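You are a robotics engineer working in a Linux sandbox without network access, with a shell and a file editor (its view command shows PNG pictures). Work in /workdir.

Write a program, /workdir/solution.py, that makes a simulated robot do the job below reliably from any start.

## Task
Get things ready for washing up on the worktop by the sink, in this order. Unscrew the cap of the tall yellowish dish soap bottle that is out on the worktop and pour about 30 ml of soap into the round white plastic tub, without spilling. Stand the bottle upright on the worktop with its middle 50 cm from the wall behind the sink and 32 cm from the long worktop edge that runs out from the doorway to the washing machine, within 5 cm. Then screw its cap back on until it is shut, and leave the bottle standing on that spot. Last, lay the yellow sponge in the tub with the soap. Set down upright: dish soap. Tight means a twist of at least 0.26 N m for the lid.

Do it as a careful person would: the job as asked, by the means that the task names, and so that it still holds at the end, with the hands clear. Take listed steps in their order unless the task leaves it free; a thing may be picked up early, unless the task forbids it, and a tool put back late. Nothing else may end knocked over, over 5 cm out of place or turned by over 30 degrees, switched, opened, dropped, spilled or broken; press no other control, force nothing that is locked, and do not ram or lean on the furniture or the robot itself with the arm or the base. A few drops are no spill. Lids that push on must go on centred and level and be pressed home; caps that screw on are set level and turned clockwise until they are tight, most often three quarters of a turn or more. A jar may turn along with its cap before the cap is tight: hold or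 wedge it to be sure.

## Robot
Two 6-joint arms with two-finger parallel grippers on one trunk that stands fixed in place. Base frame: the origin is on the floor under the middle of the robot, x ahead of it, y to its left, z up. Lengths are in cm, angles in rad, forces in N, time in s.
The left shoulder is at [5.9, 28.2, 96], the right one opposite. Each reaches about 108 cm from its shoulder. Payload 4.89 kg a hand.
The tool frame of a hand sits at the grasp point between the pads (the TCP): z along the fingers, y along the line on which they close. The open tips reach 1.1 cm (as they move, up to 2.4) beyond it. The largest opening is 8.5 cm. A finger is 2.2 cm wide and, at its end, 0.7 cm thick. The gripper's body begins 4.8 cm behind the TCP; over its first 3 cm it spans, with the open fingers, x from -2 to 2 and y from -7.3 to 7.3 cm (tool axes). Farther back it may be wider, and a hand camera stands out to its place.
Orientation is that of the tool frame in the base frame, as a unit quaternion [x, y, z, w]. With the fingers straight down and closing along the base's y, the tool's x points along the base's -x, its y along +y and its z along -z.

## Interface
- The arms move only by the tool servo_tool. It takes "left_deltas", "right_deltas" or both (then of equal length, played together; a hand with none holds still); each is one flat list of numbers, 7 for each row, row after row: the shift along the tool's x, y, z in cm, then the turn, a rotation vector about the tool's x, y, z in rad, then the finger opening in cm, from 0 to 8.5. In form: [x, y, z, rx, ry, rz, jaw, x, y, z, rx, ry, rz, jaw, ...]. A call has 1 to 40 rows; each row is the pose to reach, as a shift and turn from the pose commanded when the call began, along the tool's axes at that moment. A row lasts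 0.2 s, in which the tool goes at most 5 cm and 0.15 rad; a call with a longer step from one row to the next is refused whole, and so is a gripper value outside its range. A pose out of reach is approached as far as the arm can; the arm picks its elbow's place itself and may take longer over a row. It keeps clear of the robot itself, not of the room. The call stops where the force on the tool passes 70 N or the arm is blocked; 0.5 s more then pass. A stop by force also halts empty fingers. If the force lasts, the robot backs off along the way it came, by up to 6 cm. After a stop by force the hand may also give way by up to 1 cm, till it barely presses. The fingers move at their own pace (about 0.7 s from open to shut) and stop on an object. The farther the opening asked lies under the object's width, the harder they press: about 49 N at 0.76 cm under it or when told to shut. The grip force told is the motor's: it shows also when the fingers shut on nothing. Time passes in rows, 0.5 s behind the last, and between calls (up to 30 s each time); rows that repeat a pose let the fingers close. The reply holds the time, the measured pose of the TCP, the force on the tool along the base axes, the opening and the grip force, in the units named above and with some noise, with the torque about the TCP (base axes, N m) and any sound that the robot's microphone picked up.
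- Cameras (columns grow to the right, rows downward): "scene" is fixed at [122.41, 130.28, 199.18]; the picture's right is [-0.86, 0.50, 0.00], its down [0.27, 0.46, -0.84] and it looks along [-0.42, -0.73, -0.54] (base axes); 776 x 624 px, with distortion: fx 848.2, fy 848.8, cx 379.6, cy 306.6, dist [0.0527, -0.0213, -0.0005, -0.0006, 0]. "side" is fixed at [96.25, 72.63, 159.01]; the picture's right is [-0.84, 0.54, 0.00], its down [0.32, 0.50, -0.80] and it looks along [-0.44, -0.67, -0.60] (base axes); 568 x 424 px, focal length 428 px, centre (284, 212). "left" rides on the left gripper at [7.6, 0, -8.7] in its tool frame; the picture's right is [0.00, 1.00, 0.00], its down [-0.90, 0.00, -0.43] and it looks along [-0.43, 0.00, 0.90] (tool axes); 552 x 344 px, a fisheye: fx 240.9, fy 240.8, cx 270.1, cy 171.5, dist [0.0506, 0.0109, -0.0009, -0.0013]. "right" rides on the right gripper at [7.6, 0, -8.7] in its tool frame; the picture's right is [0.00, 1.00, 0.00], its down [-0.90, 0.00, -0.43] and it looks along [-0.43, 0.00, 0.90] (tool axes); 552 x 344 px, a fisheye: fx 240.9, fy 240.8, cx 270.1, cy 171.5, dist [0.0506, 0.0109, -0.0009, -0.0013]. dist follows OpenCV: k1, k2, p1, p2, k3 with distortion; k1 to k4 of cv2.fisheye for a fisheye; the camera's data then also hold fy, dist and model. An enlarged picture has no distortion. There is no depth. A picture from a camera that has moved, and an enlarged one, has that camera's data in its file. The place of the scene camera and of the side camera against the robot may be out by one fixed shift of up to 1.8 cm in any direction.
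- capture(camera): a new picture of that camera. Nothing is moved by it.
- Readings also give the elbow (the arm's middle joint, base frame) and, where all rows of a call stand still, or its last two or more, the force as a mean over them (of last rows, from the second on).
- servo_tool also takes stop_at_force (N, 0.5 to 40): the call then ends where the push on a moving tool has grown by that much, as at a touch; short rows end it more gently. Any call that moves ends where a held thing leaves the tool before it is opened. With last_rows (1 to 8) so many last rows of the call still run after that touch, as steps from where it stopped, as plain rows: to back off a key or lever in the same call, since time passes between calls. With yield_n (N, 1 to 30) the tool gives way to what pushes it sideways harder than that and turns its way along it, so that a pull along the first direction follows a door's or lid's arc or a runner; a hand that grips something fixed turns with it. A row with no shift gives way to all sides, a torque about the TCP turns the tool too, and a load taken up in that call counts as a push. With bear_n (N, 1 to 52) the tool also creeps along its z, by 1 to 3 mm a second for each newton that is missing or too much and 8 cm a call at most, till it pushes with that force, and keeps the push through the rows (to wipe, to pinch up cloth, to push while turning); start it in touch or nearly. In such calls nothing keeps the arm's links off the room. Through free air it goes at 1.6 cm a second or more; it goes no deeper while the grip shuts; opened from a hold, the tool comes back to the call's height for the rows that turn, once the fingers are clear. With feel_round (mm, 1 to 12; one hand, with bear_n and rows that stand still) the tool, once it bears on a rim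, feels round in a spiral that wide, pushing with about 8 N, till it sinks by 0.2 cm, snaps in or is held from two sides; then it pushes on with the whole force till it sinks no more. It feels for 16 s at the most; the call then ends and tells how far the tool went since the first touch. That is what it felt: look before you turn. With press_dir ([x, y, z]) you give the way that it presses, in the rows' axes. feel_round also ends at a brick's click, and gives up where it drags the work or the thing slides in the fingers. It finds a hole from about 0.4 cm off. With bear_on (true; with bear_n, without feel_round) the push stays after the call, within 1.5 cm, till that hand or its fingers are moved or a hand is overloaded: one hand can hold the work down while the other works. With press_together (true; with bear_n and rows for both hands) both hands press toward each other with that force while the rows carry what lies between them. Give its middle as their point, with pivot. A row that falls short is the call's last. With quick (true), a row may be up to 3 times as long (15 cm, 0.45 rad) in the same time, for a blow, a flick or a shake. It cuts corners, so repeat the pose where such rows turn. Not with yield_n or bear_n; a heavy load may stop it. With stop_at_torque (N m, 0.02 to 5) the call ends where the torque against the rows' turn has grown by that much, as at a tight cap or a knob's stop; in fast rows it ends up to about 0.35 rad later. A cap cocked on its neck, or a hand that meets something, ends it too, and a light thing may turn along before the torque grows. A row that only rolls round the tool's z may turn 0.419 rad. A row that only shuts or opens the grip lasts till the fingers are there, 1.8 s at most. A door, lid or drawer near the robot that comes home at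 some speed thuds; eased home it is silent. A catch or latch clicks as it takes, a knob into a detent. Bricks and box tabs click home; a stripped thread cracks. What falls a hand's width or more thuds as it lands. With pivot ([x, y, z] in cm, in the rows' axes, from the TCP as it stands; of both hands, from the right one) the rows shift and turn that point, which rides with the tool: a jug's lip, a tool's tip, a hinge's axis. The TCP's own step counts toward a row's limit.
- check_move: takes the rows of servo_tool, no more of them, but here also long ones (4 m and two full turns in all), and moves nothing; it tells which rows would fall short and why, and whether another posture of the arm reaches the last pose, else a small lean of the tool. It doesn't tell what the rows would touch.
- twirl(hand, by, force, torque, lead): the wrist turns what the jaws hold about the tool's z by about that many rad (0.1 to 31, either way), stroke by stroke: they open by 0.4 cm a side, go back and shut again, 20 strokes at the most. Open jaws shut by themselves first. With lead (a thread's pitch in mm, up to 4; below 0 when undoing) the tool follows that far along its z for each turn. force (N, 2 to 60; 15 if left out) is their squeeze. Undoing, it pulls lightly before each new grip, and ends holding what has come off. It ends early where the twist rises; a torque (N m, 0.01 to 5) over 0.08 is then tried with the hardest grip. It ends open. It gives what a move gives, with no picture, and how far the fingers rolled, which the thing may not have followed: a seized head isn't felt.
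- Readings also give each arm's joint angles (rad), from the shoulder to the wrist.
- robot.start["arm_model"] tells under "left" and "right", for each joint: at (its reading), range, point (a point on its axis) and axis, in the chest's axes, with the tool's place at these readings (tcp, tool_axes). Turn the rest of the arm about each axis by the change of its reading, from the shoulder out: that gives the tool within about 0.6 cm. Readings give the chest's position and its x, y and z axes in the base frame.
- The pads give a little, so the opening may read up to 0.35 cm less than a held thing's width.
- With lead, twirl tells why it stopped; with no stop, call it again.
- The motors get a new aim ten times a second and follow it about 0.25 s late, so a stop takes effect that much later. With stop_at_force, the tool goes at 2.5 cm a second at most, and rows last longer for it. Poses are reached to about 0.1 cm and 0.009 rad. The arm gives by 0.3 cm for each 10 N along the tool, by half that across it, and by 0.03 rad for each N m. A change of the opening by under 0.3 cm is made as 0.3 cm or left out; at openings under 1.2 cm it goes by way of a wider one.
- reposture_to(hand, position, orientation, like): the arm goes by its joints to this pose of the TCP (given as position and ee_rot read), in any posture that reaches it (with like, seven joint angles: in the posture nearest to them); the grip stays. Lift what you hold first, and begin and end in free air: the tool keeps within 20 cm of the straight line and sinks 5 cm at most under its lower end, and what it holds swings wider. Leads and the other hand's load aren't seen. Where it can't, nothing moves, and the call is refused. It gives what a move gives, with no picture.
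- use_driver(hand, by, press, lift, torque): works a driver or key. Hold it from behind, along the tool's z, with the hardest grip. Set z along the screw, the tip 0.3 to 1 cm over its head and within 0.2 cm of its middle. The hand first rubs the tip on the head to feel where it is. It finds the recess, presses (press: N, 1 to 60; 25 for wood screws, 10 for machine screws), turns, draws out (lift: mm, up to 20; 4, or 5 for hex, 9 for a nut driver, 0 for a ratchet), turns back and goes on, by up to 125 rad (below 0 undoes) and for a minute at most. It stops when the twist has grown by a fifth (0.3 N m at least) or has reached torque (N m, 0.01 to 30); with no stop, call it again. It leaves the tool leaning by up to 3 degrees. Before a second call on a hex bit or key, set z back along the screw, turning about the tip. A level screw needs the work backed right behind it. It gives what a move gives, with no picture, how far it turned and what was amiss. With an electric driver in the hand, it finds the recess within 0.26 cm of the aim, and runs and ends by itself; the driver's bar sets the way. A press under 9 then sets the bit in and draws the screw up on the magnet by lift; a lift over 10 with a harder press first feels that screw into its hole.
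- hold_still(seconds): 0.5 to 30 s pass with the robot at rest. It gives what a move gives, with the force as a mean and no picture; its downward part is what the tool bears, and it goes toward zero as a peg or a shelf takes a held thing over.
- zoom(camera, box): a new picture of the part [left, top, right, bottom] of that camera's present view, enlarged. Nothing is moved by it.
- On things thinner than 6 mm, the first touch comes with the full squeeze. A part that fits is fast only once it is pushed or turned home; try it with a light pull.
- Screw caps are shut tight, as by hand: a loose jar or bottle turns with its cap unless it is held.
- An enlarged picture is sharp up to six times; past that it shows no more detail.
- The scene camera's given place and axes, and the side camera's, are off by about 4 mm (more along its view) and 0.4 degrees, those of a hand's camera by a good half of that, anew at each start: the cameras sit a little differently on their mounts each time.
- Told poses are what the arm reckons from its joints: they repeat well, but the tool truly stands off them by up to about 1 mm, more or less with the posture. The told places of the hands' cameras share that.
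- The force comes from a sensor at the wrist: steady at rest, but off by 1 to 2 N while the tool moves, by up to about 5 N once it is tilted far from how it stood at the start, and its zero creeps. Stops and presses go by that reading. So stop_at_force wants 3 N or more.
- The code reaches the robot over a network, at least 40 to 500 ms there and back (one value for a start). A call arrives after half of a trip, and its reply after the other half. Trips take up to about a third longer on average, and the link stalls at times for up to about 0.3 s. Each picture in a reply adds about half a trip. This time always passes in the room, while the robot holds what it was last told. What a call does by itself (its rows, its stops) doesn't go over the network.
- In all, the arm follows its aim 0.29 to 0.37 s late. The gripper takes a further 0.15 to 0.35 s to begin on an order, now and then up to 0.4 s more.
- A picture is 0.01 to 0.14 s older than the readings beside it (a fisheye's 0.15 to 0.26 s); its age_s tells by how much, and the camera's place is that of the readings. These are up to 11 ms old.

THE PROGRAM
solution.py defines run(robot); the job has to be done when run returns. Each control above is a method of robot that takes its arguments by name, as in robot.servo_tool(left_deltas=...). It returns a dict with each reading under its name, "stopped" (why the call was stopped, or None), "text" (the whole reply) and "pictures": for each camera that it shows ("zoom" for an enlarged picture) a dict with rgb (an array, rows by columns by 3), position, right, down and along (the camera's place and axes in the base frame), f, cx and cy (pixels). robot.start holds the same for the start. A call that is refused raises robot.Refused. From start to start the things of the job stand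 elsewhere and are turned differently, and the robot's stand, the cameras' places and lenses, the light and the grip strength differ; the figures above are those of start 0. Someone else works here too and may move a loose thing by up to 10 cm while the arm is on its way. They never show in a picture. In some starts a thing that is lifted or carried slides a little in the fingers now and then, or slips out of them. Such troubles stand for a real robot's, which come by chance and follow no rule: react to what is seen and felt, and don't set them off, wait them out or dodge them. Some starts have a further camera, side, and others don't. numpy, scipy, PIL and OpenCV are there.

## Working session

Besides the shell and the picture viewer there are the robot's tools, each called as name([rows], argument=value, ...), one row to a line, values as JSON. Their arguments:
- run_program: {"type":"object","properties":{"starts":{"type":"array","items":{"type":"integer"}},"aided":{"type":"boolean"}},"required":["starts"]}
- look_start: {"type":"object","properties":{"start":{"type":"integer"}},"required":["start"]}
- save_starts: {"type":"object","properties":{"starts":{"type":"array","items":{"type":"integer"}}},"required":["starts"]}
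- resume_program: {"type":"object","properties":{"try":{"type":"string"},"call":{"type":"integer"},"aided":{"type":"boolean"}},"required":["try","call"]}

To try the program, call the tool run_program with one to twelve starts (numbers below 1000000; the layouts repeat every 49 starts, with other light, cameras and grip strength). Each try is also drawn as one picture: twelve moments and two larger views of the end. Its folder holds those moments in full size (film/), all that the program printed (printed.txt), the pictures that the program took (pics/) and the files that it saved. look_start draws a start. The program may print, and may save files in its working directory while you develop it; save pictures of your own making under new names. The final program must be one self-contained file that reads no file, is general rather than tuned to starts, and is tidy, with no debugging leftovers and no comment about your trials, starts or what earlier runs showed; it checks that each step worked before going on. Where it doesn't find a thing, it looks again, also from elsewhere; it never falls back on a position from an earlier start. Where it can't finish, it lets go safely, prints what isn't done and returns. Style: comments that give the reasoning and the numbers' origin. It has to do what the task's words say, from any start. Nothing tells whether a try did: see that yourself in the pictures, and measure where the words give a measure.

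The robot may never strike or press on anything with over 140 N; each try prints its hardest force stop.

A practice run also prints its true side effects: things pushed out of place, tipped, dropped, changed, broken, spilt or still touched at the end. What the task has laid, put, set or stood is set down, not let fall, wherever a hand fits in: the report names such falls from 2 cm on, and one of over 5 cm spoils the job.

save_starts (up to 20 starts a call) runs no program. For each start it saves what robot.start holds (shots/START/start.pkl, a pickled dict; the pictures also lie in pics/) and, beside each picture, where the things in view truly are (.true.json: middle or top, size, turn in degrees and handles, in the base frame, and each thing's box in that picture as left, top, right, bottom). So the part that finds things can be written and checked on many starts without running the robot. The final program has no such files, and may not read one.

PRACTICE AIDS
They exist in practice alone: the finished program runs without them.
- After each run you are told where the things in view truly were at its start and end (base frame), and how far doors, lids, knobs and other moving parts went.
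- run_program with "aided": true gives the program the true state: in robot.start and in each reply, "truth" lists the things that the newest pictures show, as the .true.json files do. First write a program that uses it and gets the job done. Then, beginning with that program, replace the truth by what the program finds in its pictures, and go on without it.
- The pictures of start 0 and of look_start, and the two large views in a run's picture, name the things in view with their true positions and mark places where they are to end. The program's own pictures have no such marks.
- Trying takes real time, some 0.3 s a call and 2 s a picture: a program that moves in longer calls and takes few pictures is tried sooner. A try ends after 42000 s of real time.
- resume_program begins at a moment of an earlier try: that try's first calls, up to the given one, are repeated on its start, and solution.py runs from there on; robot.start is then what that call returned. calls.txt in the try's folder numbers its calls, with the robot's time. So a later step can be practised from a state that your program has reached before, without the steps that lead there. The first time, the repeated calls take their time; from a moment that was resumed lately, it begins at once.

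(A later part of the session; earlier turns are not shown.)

View /workdir/runs/027_start106/film.png

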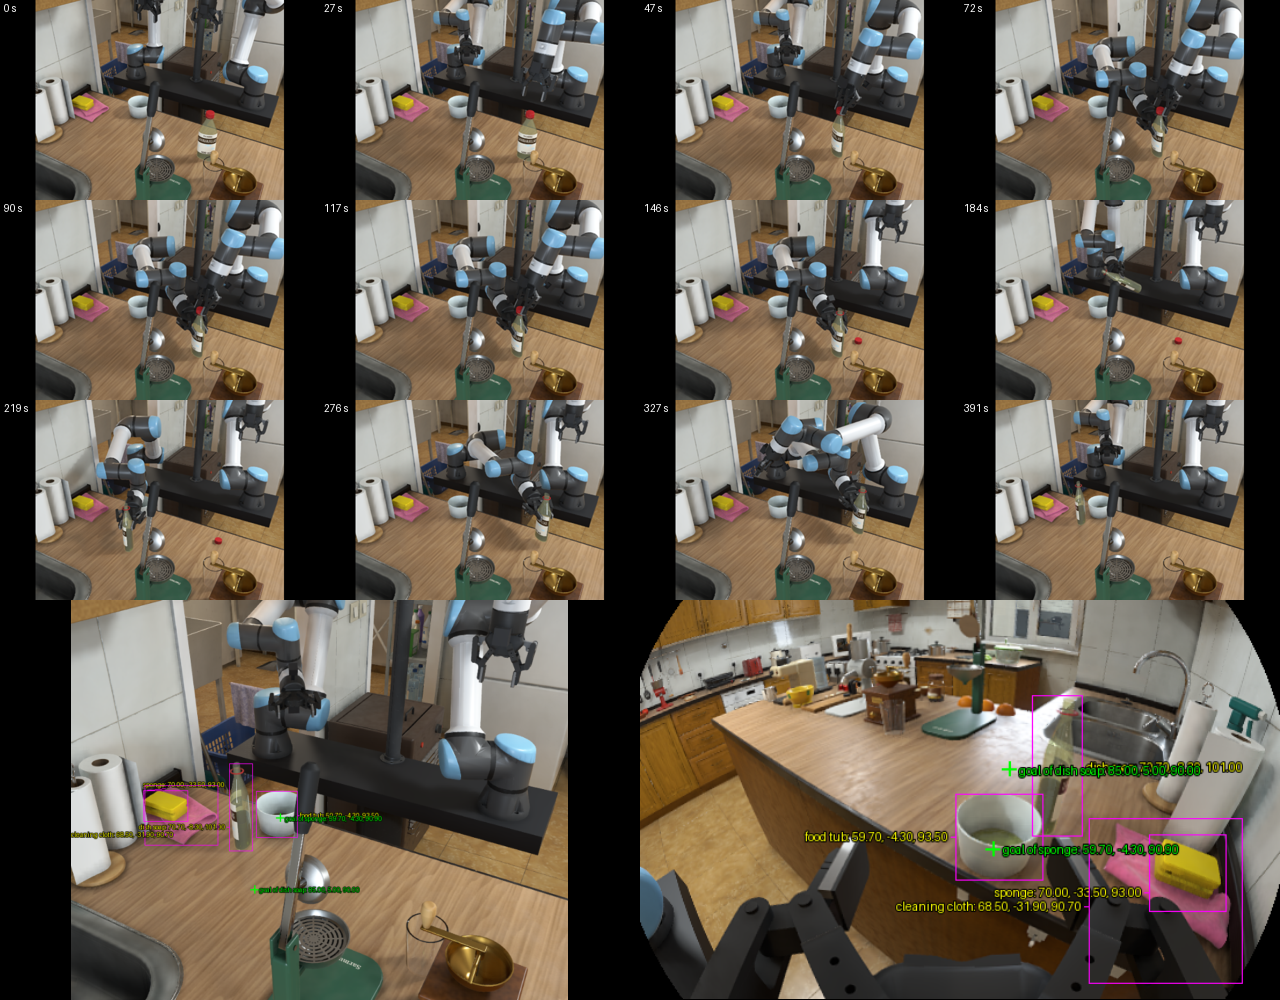

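```bash
cd /workdir && wc -l src/* && cat src/a_geometry.py src/b_room.py src/c_view.py
```

```text
  152 src/a_geometry.py
   72 src/b_room.py
   41 src/c_view.py
  323 src/d_find.py
  165 src/e_hands.py
  285 src/f_job.py
  102 src/g_cap.py
  174 src/h_pour.py
  103 src/i_shut.py
  131 src/j_sponge.py
   53 src/k_end.py
 1601 total
from contextlib import suppress

import cv2
import numpy as np
from scipy.optimize import least_squares
from scipy.spatial.distance import cdist
from scipy.spatial.transform import Rotation

rad = np.radians
UP = np.array([0.0, 0.0, 1.0])


class Trouble(Exception):
    """A step that could not be done."""


class Slipped(Trouble):
    """The cap or the sponge has left the fingers."""


# ---------------------------------------------------------------- poses
# A pose is a pair: the TCP's place and the matrix of the tool's axes.

def turn(axis, angle):
    return Rotation.from_rotvec(np.asarray(axis) * angle).as_matrix()


def heading(azimuth):
    return np.array([np.cos(azimuth), np.sin(azimuth), 0.0])


def bearing(start, end):
    return np.arctan2(end[1] - start[1], end[0] - start[0])


def wrap(angle, period=2 * np.pi):
    return (angle + period / 2) % period - period / 2


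def at(place, z):
    return np.array([place[0], place[1], z])


def apart(a, b):
    return np.hypot(a[0] - b[0], a[1] - b[1])


def from_above(azimuth, lean):
    """Fingers down, leaning toward the azimuth, with the camera behind them."""
    return turn(UP, azimuth) @ turn([0, 1, 0], -lean) @ np.diag([-1.0, 1.0, -1.0])


def from_side(azimuth, dip):
    """Fingers toward the azimuth, dipped under the level, with the camera on top."""
    return from_above(azimuth, np.pi / 2 - dip) @ np.diag([-1.0, -1.0, 1.0])


def shifted(pose, by):
    return pose[0] + by, pose[1]


def backed(pose, by):
    return shifted(pose, -by * pose[1][:, 2])


def turned(pose, centre, rotation):
    return centre + rotation @ (pose[0] - centre), rotation @ pose[1]


def line(a, b, step=3.0, swing=0.12):
    """Poses from a to b, at most step cm and swing rad apart, with gentle ends."""
    spin = Rotation.from_matrix(b[1] @ a[1].T).as_rotvec()
    count = int(1.4 * max(np.linalg.norm(b[0] - a[0]) / step, np.linalg.norm(spin) / swing)) + 1
    share = np.arange(1, count + 1) / count
    share -= 0.4 * np.sin(2 * np.pi * share) / (2 * np.pi)
    axes = Rotation.from_rotvec(np.outer(share, spin)).as_matrix() @ a[1]
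    return list(zip(a[0] + np.outer(share, b[0] - a[0]), axes))


def through(poses, **pace):
    return [pose for a, b in zip(poses, poses[1:]) for pose in line(a, b, **pace)]


# ---------------------------------------------------------------- the arms
# Link lengths and joint ranges are those of robot.start["arm_model"].

BASE = {"left": np.array([6.0, 42.0, 96.0]), "right": np.array([6.0, -42.0, 96.0])}
UPPER_ARM, FOREARM, WRIST, HAND, SIDESTEP = 42.5, 39.2, 10.0, 24.2, 13.4
CAMERA = np.array([7.6, 0.0, -8.7])     # a hand's camera and its axes, in the tool's frame
CAMERA_AXES = np.array([[0.0, 1.0, 0.0], [-0.9, 0.0, -0.43], [-0.43, 0.0, 0.9]])
# Kept inside the true ranges, and off the stretched elbow and the straight wrist.
JOINT_LOW = np.array([-2.8, -1.5, 0.3, -1.0, 0.35, -2.9])
JOINT_HIGH = np.array([2.8, 1.8, 2.7, 4.6, 2.75, 2.9])


def dot(a, b):
    return np.sum(a * b, axis=-1)


def posture(hand, poses, flipped):
    """Joint angles, which poses are in reach, and the arm's joints as points.

    The three middle axes are parallel, so this has a closed form. A flipped wrist stands
    above a level hand and not under it, where it would meet the worktop.
    """
    tcp, axes = (np.array(part) for part in zip(*poses))
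    inward = 1 if hand == "right" else -1
    wrist = tcp - HAND * axes[:, :, 2]
    x, y, _ = (wrist - BASE[hand]).T
    swing = np.arctan2(y, x) - inward * np.arcsin(np.minimum(SIDESTEP / np.hypot(x, y), 1))
    ahead = np.c_[np.cos(swing), np.sin(swing), 0 * swing]
    across = np.cross(UP, ahead)
    link = np.cross(axes[:, :, 2], across) * (-1 if flipped else 1)
    link /= np.linalg.norm(link, axis=1, keepdims=True) + 1e-9
    knuckle = wrist - WRIST * link
    out, up = dot(knuckle - BASE[hand], ahead), knuckle[:, 2] - BASE[hand][2]
    bend = np.arccos(np.clip((out**2 + up**2 - UPPER_ARM**2 - FOREARM**2)
                             / (2 * UPPER_ARM * FOREARM), -1, 1))
    lift = np.arctan2(out, up) - np.arctan2(FOREARM * np.sin(bend),
                                            UPPER_ARM + FOREARM * np.cos(bend))
    nod = wrap(lift + bend - np.arctan2(-link[:, 2], dot(link, ahead)) - 1.8) + 1.8
    cock = np.arccos(np.clip(inward * dot(axes[:, :, 2], across), -1, 1))
    roll = inward * np.arctan2(dot(link, axes[:, :, 1]), -dot(link, axes[:, :, 0]))
    joints = np.c_[inward * swing, lift, bend, nod, cock, roll]
    reached = np.all((joints > JOINT_LOW) & (joints < JOINT_HIGH), axis=1)
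    joints[:, 4] *= -1 if flipped else 1
    elbow = BASE[hand] + UPPER_ARM * (ahead * np.sin(lift)[:, None] + np.outer(np.cos(lift), UP))
    step = inward * SIDESTEP * across
    chain = [BASE[hand] + step, elbow + step, elbow, knuckle - step, knuckle, wrist,
             tcp - 11.5 * axes[:, :, 2]]
    return joints, reached, chain


def arm_balls(hand, poses, flipped, jaw, load=()):
    """The arm, its gripper and a load as balls (x, y, z, radius), and what is in reach.

    The load's balls are given in the tool's frame, like the gripper's, which follow the
    measures in the robot's description.
    """
    _, reached, chain = posture(hand, poses, flipped)
    balls = [np.c_[a + share * (b - a), np.full(len(a), radius)]
             for a, b, radius, count in zip(chain, chain[1:], (6, 6.5, 4.5, 5, 4.8, 4.3),
                                            (8, 3, 10, 4, 3, 4))
             for share in np.linspace(0, 1, count)]
    finger, knuckle = jaw / 2 + 1.3, jaw / 4 + 2.8
    tcp, axes = (np.array(part) for part in zip(*poses))
    for *place, radius in [(0, 0, -7, 3), (0, knuckle, -6.3, 2.4), (0, -knuckle, -6.3, 2.4),
                           (0, finger, -3, 1.7), (0, -finger, -3, 1.7),
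                           (0, finger - 0.9, 0.7, 1.1), (0, 0.9 - finger, 0.7, 1.1),
                           (7.6, 0, -10, 2.5), *load]:
        balls.append(np.c_[tcp + axes @ place, np.full(len(tcp), radius)])
    return np.stack(balls, axis=1), reached
# ---------------------------------------------------------------- the room and its things
# Sizes and heights were measured in pictures of the room.

WORKTOP = 90.0
# What stands there for good, as boxes in the worktop's own frame: from the long edge,
# from the wall behind the sink, and from the floor.
FIXTURES = np.array([
    [[-13, -15, 0], [300, 0.5, 300]],     # wall and door frame
    [[0, 0, 90], [300, 3, 96.5]],         # upstand
    [[3, 0, 148], [300, 32, 300]],        # wall cupboard
    [[26, 3, 90], [36.5, 15.5, 112]],     # paper roll
    [[35.5, 3, 90], [52, 21, 119]],       # roll on its holder, spray bottle
    [[52, 0, 80], [110, 62, 90.5]],       # sink
    [[36.5, 68, 90], [64, 84, 93.5]],     # juicer's foot
    [[45, 69.5, 90], [64, 82.5, 140]],    # juicer's sieve and lever
    [[29, 84.5, 90], [37, 92.5, 100]],    # glass
    [[33, 88, 90], [50, 107, 113.5]],     # coffee mill
])
GOAL = (32.0, 50.0)                       # from the task

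CAP_Z, CAP_RADIUS, CAP_HEIGHT = 111.5, 1.6, 1.6    # its middle on the shut, standing bottle
RING_Z, LIP_Z = 110.2, 112.0                       # the red ring on the neck; the mouth
# Profiles, as (height over the middle, radius): the ring's outline and its hole; the cap.
RING = [[(-0.062, 1.556), (0, 1.6), (0.073, 1.6), (0.15, 1.288)], [(0.15, 1.288)]]
CAP = [[(-0.8, 1.58), (0.68, 1.58), (0.77, 1.54), (0.8, 1.46)]]
BODY = np.array([3.6, 2.15])                       # half axes of the oval body
SHOULDER_Z = 103.5                                 # from here the body narrows to the neck
TUB_RIM_Z, TUB_RIM, TUB_FOOT = 97.0, 5.85, 5.0
SPONGE = np.array([9.8, 6.05, 3.6])
# Upright cylinders (radius, top) that hold each loose thing.
HULLS = {"bottle": [(3.7, 106.0), (2.3, 112.5)], "tub": [(6.1, TUB_RIM_Z)],
         "sponge": [(5.5, 95.0)], "cap": [(1.8, 93.2)]}


class Room:
    """Where the worktop lies, and where and how turned the loose things were last seen."""

    def __init__(self, corner, angle):
        self.corner, self.angle, self.axes = corner, angle, turn(UP, angle)
        self.goal = self.place(*GOAL)
        self.things, self.turns = {}, {}

    def place(self, from_edge, from_wall, z=WORKTOP):
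        return self.corner + self.axes @ [from_edge, from_wall, z]

    def local(self, points):
        return (points - self.corner) @ self.axes

    def in_work_area(self, points):
        """Whether the points lie over the stretch of worktop that the job is done on."""
        u, v, _ = np.moveaxis(self.local(points), -1, 0)
        return (u > -2) & (u < 58) & (v > 2) & (v < 110)

    def fixture_gaps(self, points):
        local = self.local(points)[:, None]
        outside = np.maximum(FIXTURES[:, 0] - local, local - FIXTURES[:, 1]).clip(0)
        return np.linalg.norm(outside, axis=2).min(axis=1)

    def clearance(self, balls, skip=()):
        """Least gap in cm between these balls and the room, bar the things to skip."""
        balls = balls.reshape(-1, 4)
        centres, radii = balls[:, :3], balls[:, 3]
        gaps = [self.fixture_gaps(centres),
                np.hypot(centres[:, 0] + 1, centres[:, 1]) - 5]        # the robot's mast
        for name, place in self.things.items():
            for radius, top in HULLS[name] if name not in skip else ():
                sideways = np.linalg.norm(centres[:, :2] - place[:2], axis=1) - radius
                gaps.append(np.hypot(sideways.clip(0), (centres[:, 2] - top).clip(0)))
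        # Hands work close over the worktop, so it counts only where it is all but touched.
        over = np.hypot(self.local(centres)[:, 0].clip(None, 0), (centres[:, 2] - WORKTOP).clip(0)) - 0.8
        gaps.append(np.where(over < radii, over, np.inf))
        return np.min(gaps - radii)
# ---------------------------------------------------------------- pictures

class View:
    """A picture with its camera: points to pixels, pixels to rays."""

    def __init__(self, picture):
        self.rgb = cv2.GaussianBlur(picture["rgb"].astype(np.float32), (0, 0), 0.7) + 1
        self.eye = np.array(picture["position"], float)
        self.axes = np.array([picture[k] for k in ("right", "down", "along")], float)
        self.focal = np.array([picture["f"], picture.get("fy", picture["f"])])
        self.centre = np.array([picture["cx"], picture["cy"]])
        self.size = np.array(self.rgb.shape[1::-1])
        self.angles = np.linspace(0, 1.5, 1500)
        if picture.get("model") == "fisheye":
            self.radii = self.angles * np.polyval([*picture["dist"][::-1], 1], self.angles**2)
        else:
            self.radii = np.tan(self.angles)
            k1, k2 = picture.get("dist", (0, 0))[:2]
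            inner = np.minimum(self.radii, 0.7)**2      # no picture reaches farther out
            self.radii *= 1 + k1 * inner + k2 * inner**2

    def pixels(self, points):
        local = (np.asarray(points) - self.eye) @ self.axes.T
        off = np.linalg.norm(local[..., :2], axis=-1, keepdims=True) + 1e-9
        radius = np.interp(np.arctan2(off, local[..., 2:]), self.angles, self.radii)
        return self.centre + self.focal * local[..., :2] * radius / off

    def on_level(self, pixels, z):
        """Where the rays through these pixels meet the level z."""
        flat = (np.asarray(pixels, float) - self.centre) / self.focal
        radius = np.linalg.norm(flat, axis=-1, keepdims=True) + 1e-9
        angle = np.interp(radius, self.radii, self.angles)
        rays = np.concatenate([flat / radius * np.sin(angle), np.cos(angle)], axis=-1) @ self.axes
        return self.eye + rays * (z - self.eye[2]) / np.minimum(rays[..., 2:], -1e-3)

    def sample(self, image, pixels):
        """The image's values at these pixels; not-a-number outside the picture."""
        grid = np.asarray(pixels, np.float32).reshape(-1, pixels.shape[-2], 2)
        values = cv2.remap(image.astype(np.float32), grid, None, cv2.INTER_LINEAR,
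                           borderValue=(np.nan,) * 4)
        return values.reshape(pixels.shape[:-1] + image.shape[2:])
```

```bash
cd /workdir && cat src/d_find.py
```

```text
def find_corner(view):
    """Where the long edge meets the wall, and the edge's turn; None if not seen.

    In a map from above, the wood is framed by two dark lines: the edge's strip, 0.8 cm wide
    and the longest such line, and the upstand on the wall, 1.9 cm thick.
    """
    cell = 0.25
    u, v = np.meshgrid(np.arange(20, 85, cell), np.arange(-85, 50, cell))

    def steps(angle):
        grid = np.stack([u, v, np.full_like(u, WORKTOP)], axis=-1) @ turn(UP, angle).T
        rgb = np.nan_to_num(view.sample(view.rgb, view.pixels(grid)), nan=1)
        light, wood = np.log(rgb[..., 0]), rgb[..., 0] > 1.15 * rgb[..., 2]
        return grid, *(np.tanh(np.roll(light, -2, axis) - np.roll(light, 2, axis))
                       * np.roll(wood, -2, axis) * (np.roll(light, 2, axis) > 2)
                       for axis in (1, 0))

    angle = max(rad(np.arange(-15, 15.1, 0.5)), key=lambda a: steps(a)[1].mean(axis=0).max())
    grid, along_edge, along_wall = steps(angle)
    column = along_edge.mean(axis=0).argmax()
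    upstand = np.median(along_wall[:, column + 2:column + 22], axis=1)
    row = upstand.argmax()
    if min(upstand[row], np.median(along_edge[row:row + 160, column])) < 0.25:
        return None
    return at(grid[row, column] - turn(UP, angle) @ [0.8, 1.9, 0], 0), angle


def rings(middle, levels, count=72):
    """Points on level circles, each (height over the middle, radius), round the middle."""
    around = np.linspace(0, 2 * np.pi, count, endpoint=False)
    circle = np.c_[np.cos(around), np.sin(around), 0 * around]
    return np.vstack([middle + height * UP + radius * circle for height, radius in levels])


def patches(mask, least=25, most=8):
    """The pixels of the mask's largest patches."""
    count, labels, stats, _ = cv2.connectedComponentsWithStats(mask.astype(np.uint8))
    areas = stats[:, cv2.CC_STAT_AREA]
    order = sorted(range(1, count), key=lambda k: -areas[k])[:most]
    return [np.argwhere(labels == k)[:, ::-1] for k in order if areas[k] >= least]


def red_patches(view):
    """Cap and ring, also under glare; oranges, pink cloth and wood differ in green and blue."""
    red, green, blue = np.moveaxis(view.rgb, -1, 0)
    return patches((red - green - 1.7 * np.abs(green - blue) > 0.28 * red) & (red > 40))


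def is_yellow(rgb):
    """The sponge holds far less blue than wood or soap do, and more green than an orange."""
    red, green, blue = np.moveaxis(rgb, -1, 0)
    return (blue < 0.31 * red) & (green > 0.7 * red) & (red > 0.95 * green) & (red > 40)


def yellow_patches(view):
    return patches(is_yellow(view.rgb))


def fit_outline(sights, shape, guess):
    """The numbers for which shape's points fill the patches seen, and the misfit in cm.

    Each sight is a view and a patch of it. Outlines are compared by how far they reach in 36
    directions; a few of them may be off where something stands in front.
    """
    ways = rings(np.zeros(3), [(0, 1)], 36)[:, :2].T
    reaches = [(patch @ ways).max(axis=0) for _, patch in sights]

    def misfit(numbers):
        points = shape(numbers)
        return np.concatenate([((view.pixels(points) @ ways).max(axis=0) - reach)
                               * np.linalg.norm(points.mean(axis=0) - view.eye) / view.focal[0]
                               for (view, _), reach in zip(sights, reaches)])

    rough = least_squares(misfit, guess, loss="soft_l1", f_scale=0.2)
    fine = least_squares(misfit, rough.x, loss="cauchy", f_scale=0.08)
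    return fine.x, np.percentile(np.abs(fine.fun), 70)


def best_fit(view, room, candidates, z, shape, guesses):
    """The numbers and the misfit of the best fit among the patches over the worktop."""
    fits = []
    for patch in candidates:
        middle = view.on_level(patch.mean(axis=0), z)
        if room.in_work_area(middle):
            fits += [fit_outline([(view, patch)], shape, [*middle[:2], *more]) for more in guesses]
    return min(fits, key=lambda fit: fit[1], default=(None, np.inf))


def shut_cap(place):
    half = CAP_HEIGHT / 2
    return rings(at(place, CAP_Z), [(half, CAP_RADIUS), (-half, CAP_RADIUS), (RING_Z - CAP_Z, 1.6)])


def find_bottle(view, room):
    """The middle of the cap on the standing bottle and the bottle's turn, or None."""
    place, misfit = best_fit(view, room, red_patches(view), CAP_Z, shut_cap, [()])
    return (at(place, CAP_Z), find_bottle_turn(view, place)) if misfit < 0.35 else None


def flat_cap(place):
    return rings(at(place, WORKTOP + CAP_HEIGHT / 2), CAP[0])


def rolling_cap(numbers):
    on_its_side = turn(UP, numbers[2]) @ turn([0, 1, 0], np.pi / 2)
    return at(numbers, WORKTOP + CAP_RADIUS) + rings(np.zeros(3), CAP[0]) @ on_its_side.T


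def hollowness(view, middle, axis):
    """How much darker an end of the cap is inside than on its brim: the open one by 0.4 or
    more, the closed one by 0.2 at most, under a shadow."""
    ahead = Rotation.align_vectors([axis], [UP])[0].as_matrix()
    inside, *brim = (view.sample(view.rgb[..., 0], view.pixels(
        middle + rings(np.zeros(3), [(CAP_HEIGHT / 2, radius)]) @ ahead.T)) for radius in (1.1, 1.38, 1.48))
    return 1 - np.nanmedian(inside / np.maximum(*brim))


def find_cap(view, room):
    """The middle of the cap on the worktop and the direction of its closed end, or None."""
    found = red_patches(view)
    flat, flat_misfit = best_fit(view, room, found, WORKTOP + 1, flat_cap, [()])
    side, side_misfit = best_fit(view, room, found, WORKTOP + 1, rolling_cap, [(0,), (1,), (2,)])
    if min(flat_misfit, side_misfit) > 0.3:
        return None
    if flat_misfit < 1.3 * side_misfit:
        middle, axis = at(flat, WORKTOP + CAP_HEIGHT / 2), UP
    else:
        middle, axis = at(side, WORKTOP + CAP_RADIUS), heading(side[2])
    facing = axis @ (view.eye - middle) / np.linalg.norm(view.eye - middle)
    if abs(facing) < 0.45:      # neither end shows well, so what was seen before stands
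        return middle, axis if axis @ room.turns.get("cap", UP) >= 0 else -axis
    axis = axis * np.sign(facing)
    return middle, -axis if hollowness(view, middle, axis) > 0.3 else axis


def find_bottle_turn(view, place):
    """The azimuth of the bottle's long axis: that whose outline runs along changes of colour."""
    colour = np.log(view.rgb)
    colour = np.dstack([4 * (colour[..., 0] - colour[..., 1]), colour[..., 2]])
    oval = rings(np.zeros(3), [(0, 1)]) * [*BODY, 0]
    scale = view.focal[0] / np.linalg.norm(at(place, 97) - view.eye)
    nudges = rings(np.zeros(3), [(0, 0), (0, 0.08), (0, 0.16)], 8)[7:, None, :2] * scale

    def score(azimuth):
        ring = oval @ turn(UP, azimuth).T
        corners = view.pixels(np.vstack([ring + at(place, z) for z in (WORKTOP, SHOULDER_Z)]))
        hull = cv2.convexHull(corners.astype(np.float32))[:, 0]
        hull = np.vstack([hull, hull[0]])
        run = np.r_[0, np.cumsum(np.linalg.norm(np.diff(hull, axis=0), axis=1))]
        edge = np.stack([np.interp(np.linspace(0, run[-1], 200), run, c) for c in hull.T], axis=1)
        normal = np.gradient(edge, axis=0)[:, ::-1] * [1, -1]
        normal *= 0.1 * scale / np.linalg.norm(normal, axis=1, keepdims=True)
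        step = view.sample(colour, edge + normal + nudges) - view.sample(colour, edge - normal + nudges)
        return np.tanh(np.linalg.norm(np.nan_to_num(step), axis=-1) / 0.5).mean(axis=1).max()

    return max(rad(np.arange(0, 180, 2)), key=score)


def tub_scores(view, places, band):
    """How well a tub at each place is borne out: white just inside its outline, and bluer
    there than just outside. The grey of the grippers is too dark to pass for white."""
    out = rings(np.zeros(3), [(0, 1)], 48)
    rim = places[:, None] * [1, 1, 0] + TUB_RIM * out + TUB_RIM_Z * UP
    slope = (TUB_RIM - TUB_FOOT) / (TUB_RIM_Z - WORKTOP)
    facing = dot(out - slope * UP, view.eye - rim)[..., None] > 0
    edge = rim + facing * (slope * out + UP) * (WORKTOP - TUB_RIM_Z)
    inner, outer = (view.sample(view.rgb, view.pixels(edge + side * band * out)) for side in (-1, 1))
    red, green, blue = np.moveaxis(np.log(inner / outer), -1, 0)
    white = (np.clip((inner.min(axis=-1) / inner.max(axis=-1) - 0.6) / 0.15, 0, 1)
             * np.clip((green + 0.6) / 0.3, 0, 1))
    step = np.tanh(4 * np.maximum(blue - red, blue * (inner[..., 2] > 60)))
    seen = np.isfinite(step) & (outer.max(axis=-1) > 12) & ~is_yellow(inner) & ~is_yellow(outer)
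    return np.where(seen, white * step, 0).sum(axis=1) / np.maximum(seen.sum(axis=1), 30)


def find_tub(view, room):
    """The middle of the tub's rim and its axis, or None.

    Other things match half its outline at most. Where the tub was last seen, less will do,
    since the hand and its load may hide the rest.
    """
    places = np.array([room.place(u, v, TUB_RIM_Z) for u in range(0, 56) for v in range(8, 100)])
    places = places[room.fixture_gaps(places) > 3]
    rough = tub_scores(view, places, 0.9)
    grid = np.array([[x, y, 0] for x in range(-4, 5) for y in range(-4, 5)])
    fits = []
    for _ in range(3):
        best = places[rough.argmax()]
        rough[np.linalg.norm(places - best, axis=1) < 4] = -1
        for band, cell in ((0.5, 0.3), (0.3, 0.1)):
            scores = tub_scores(view, best + cell * grid, band)
            best = best + cell * grid[scores.argmax()]
        known = "tub" in room.things and apart(best, room.things["tub"]) < 1.5
        fits.append((scores.max() + 0.15 * known, best))
    score, best = max(fits, key=lambda fit: fit[0])
    return (best, UP) if score > 0.58 else None


def sponge_points(middle, axes, size=SPONGE):
    """The sponge as a block whose upright edges are rounded by 0.7 cm."""
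    corners = np.array([[x, y, z] for x in (-1, 1) for y in (-1, 1) for z in (-1, 1)])
    points = [rings(corner * (size / 2 - [0.7, 0.7, 0]), [(0, 0.7)], 12) for corner in corners]
    return middle + np.vstack(points) @ axes.T


def find_sponge(view, room):
    """The sponge's middle and the azimuth of its length, or None.

    A sponge that has fallen onto its long edge is told as a flat one with the same top.
    """
    guesses, fits = [(93.0, rad(azimuth)) for azimuth in (0, 60, 120)], []
    for size, doubt in ((SPONGE, 1), (SPONGE[[0, 2, 1]], 2)):
        found, misfit = best_fit(view, room, yellow_patches(view), 93.0, lambda numbers: sponge_points(
            numbers[:3], turn(UP, numbers[3]), size), guesses)
        if misfit < 0.45 and 89 < found[2] < 99:
            fits.append((doubt * misfit, found[:3] + (size[2] - SPONGE[2]) / 2 * UP, found[3]))
    return min(fits, key=lambda fit: fit[0])[1:] if fits else None


def find_held_sponge(view, expected, azimuth):
    """The middle of the sponge in the fingers and how far its far end hangs down, or None."""
    def shape(numbers):
        return sponge_points(numbers[:3], turn(UP, azimuth) @ turn([0, 1, 0], numbers[3]))

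    for patch in yellow_patches(view)[:1]:
        found, misfit = fit_outline([(view, patch)], shape, [*expected, 0])
        if misfit < 0.25:
            return found[:3], found[3]
    return None


def leaning(numbers):
    """The axes of a round part; its five numbers are its middle and its lean."""
    return Rotation.from_rotvec([*numbers[3:], 0]).as_matrix()


def round_part(numbers, profile):
    return numbers[:3] + rings(np.zeros(3), profile, 120) @ leaning(numbers).T


def outline(view, profile, numbers):
    """48 points on a round part's outline, and the directions across it in the picture."""
    points = round_part(numbers, profile)
    pixels = view.pixels(points)
    # Stretched so that the outline's flat stretches get their share of directions.
    ways = rings(np.zeros(3), [(0, 1)], 48)[:, :2] @ np.linalg.inv(np.linalg.cholesky(np.cov(pixels.T)))
    ways /= np.linalg.norm(ways, axis=1, keepdims=True)
    return points[(pixels @ ways.T).argmax(axis=0)], ways


def contrast(view, colour, pixels, across):
    """How much the colour changes from one side of each pixel to the other."""
    step = view.sample(colour, pixels + across) - view.sample(colour, pixels - across)
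    return np.nan_to_num(np.linalg.norm(step, axis=-1))


def fit_edges(view, colour, profiles, numbers):
    """Draws the outlines of a round part onto the nearest edges, in ever smaller steps.

    Returns how strong the edges under them are, from 0 to 1, and the part's numbers.
    """
    for reach in (16, 8, 5, 3, 2):
        offsets, edges = np.linspace(-reach, reach, 41), []
        for profile in profiles:
            points, ways = outline(view, profile, numbers)
            pixels = view.pixels(points)
            step = contrast(view, colour, pixels[:, None] + offsets[:, None] * ways[:, None],
                            1.5 * ways[:, None]) * np.exp(-(offsets / reach)**2 / 2)
            edges.append((ways, dot(pixels, ways) + offsets[step.argmax(axis=1)], np.tanh(step.max(axis=1))))

        def misfit(numbers):
            return np.concatenate([((view.pixels(round_part(numbers, profile)) @ ways.T).max(axis=0) - far)
                                   * weight for profile, (ways, far, weight) in zip(profiles, edges)])

        numbers = least_squares(misfit, numbers, loss="cauchy").x
    return np.mean([weight for *_, weight in edges]), numbers


def find_round(view, profiles, expected):
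    """The middle and the axes of the ring or the cap, nearly upright near this place; or None.

    A window's glare can turn their red to grey, so the fit begins both at the red patch and
    where the outline meets most edges.
    """
    def box(pixels):
        return np.r_[pixels.min(axis=0), pixels.max(axis=0)]

    red, green, blue = np.moveaxis(view.rgb, -1, 0)
    colour = np.dstack([view.rgb / 50, 5 * (red - green - np.maximum(green - blue, 0)) / (red + 15)])
    points, ways = outline(view, profiles[0], np.r_[expected, 0, 0])
    shifts = np.mgrid[-0.8:0.81:0.08, -0.8:0.81:0.08, -1.2:1.21:0.3].reshape(3, -1).T @ view.axes
    scores = np.tanh(contrast(view, colour, view.pixels(points + shifts[:, None]), 5 * ways))
    places, wanted = [expected, expected + shifts[scores.mean(axis=1).argmax()]], box(view.pixels(points))
    for patch in sorted(red_patches(view), key=lambda patch: np.abs(box(patch) - wanted).sum())[:1]:
        places.append(fit_outline([(view, patch)], lambda place: rings(place, profiles[0]), expected)[0])
    fits = [fit_edges(view, colour, profiles, np.r_[place, lean * view.axes[0, :2]])
            for place in places for lean in rad([-4, 0, 4])]
    strength, numbers = max(fits, key=lambda fit: fit[0] - 0.3 * np.linalg.norm(fit[1][3:]))
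    return (numbers[:3], leaning(numbers)) if strength > 0.72 else None


def find_soap(view, ring, axis):
    """How far under the ring the soap stands in the bottle, or None.

    From above, its surface is a dark oval; the oval's far half is sought. The dark band of
    the label looks much the same, but only to one side of the middle.
    """
    light = cv2.GaussianBlur(np.log(view.rgb).mean(axis=-1), (0, 0), 1.5)
    depths, around = np.arange(6.5, 17, 0.02), rad(np.linspace(-70, 70, 80))
    arc = np.c_[np.cos(around), np.sin(around), 0 * around] * [*(BODY - 0.1), 0]
    scores = []
    for yaw in rad(np.arange(-20, 21)) + bearing([0, 0], view.axes[2]):
        pixels = view.pixels(ring - depths[:, None, None] * axis + arc @ turn(UP, yaw).T)
        out = np.gradient(pixels, axis=1)[..., ::-1] * [-1, 1]
        out *= 3 / np.linalg.norm(out, axis=-1, keepdims=True)
        step = np.nan_to_num(view.sample(light, pixels + out) - view.sample(light, pixels - out))
        halves = np.tanh(step / 0.08).reshape(len(depths), 2, -1).mean(axis=2)
        scores.append((halves.min(axis=1) + halves.mean(axis=1)) / 2)
    scores = np.max(scores, axis=0)
    return depths[scores.argmax()] if scores.max() > 0.5 else None


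FINDERS = {"bottle": find_bottle, "cap": find_cap, "tub": find_tub, "sponge": find_sponge}
```

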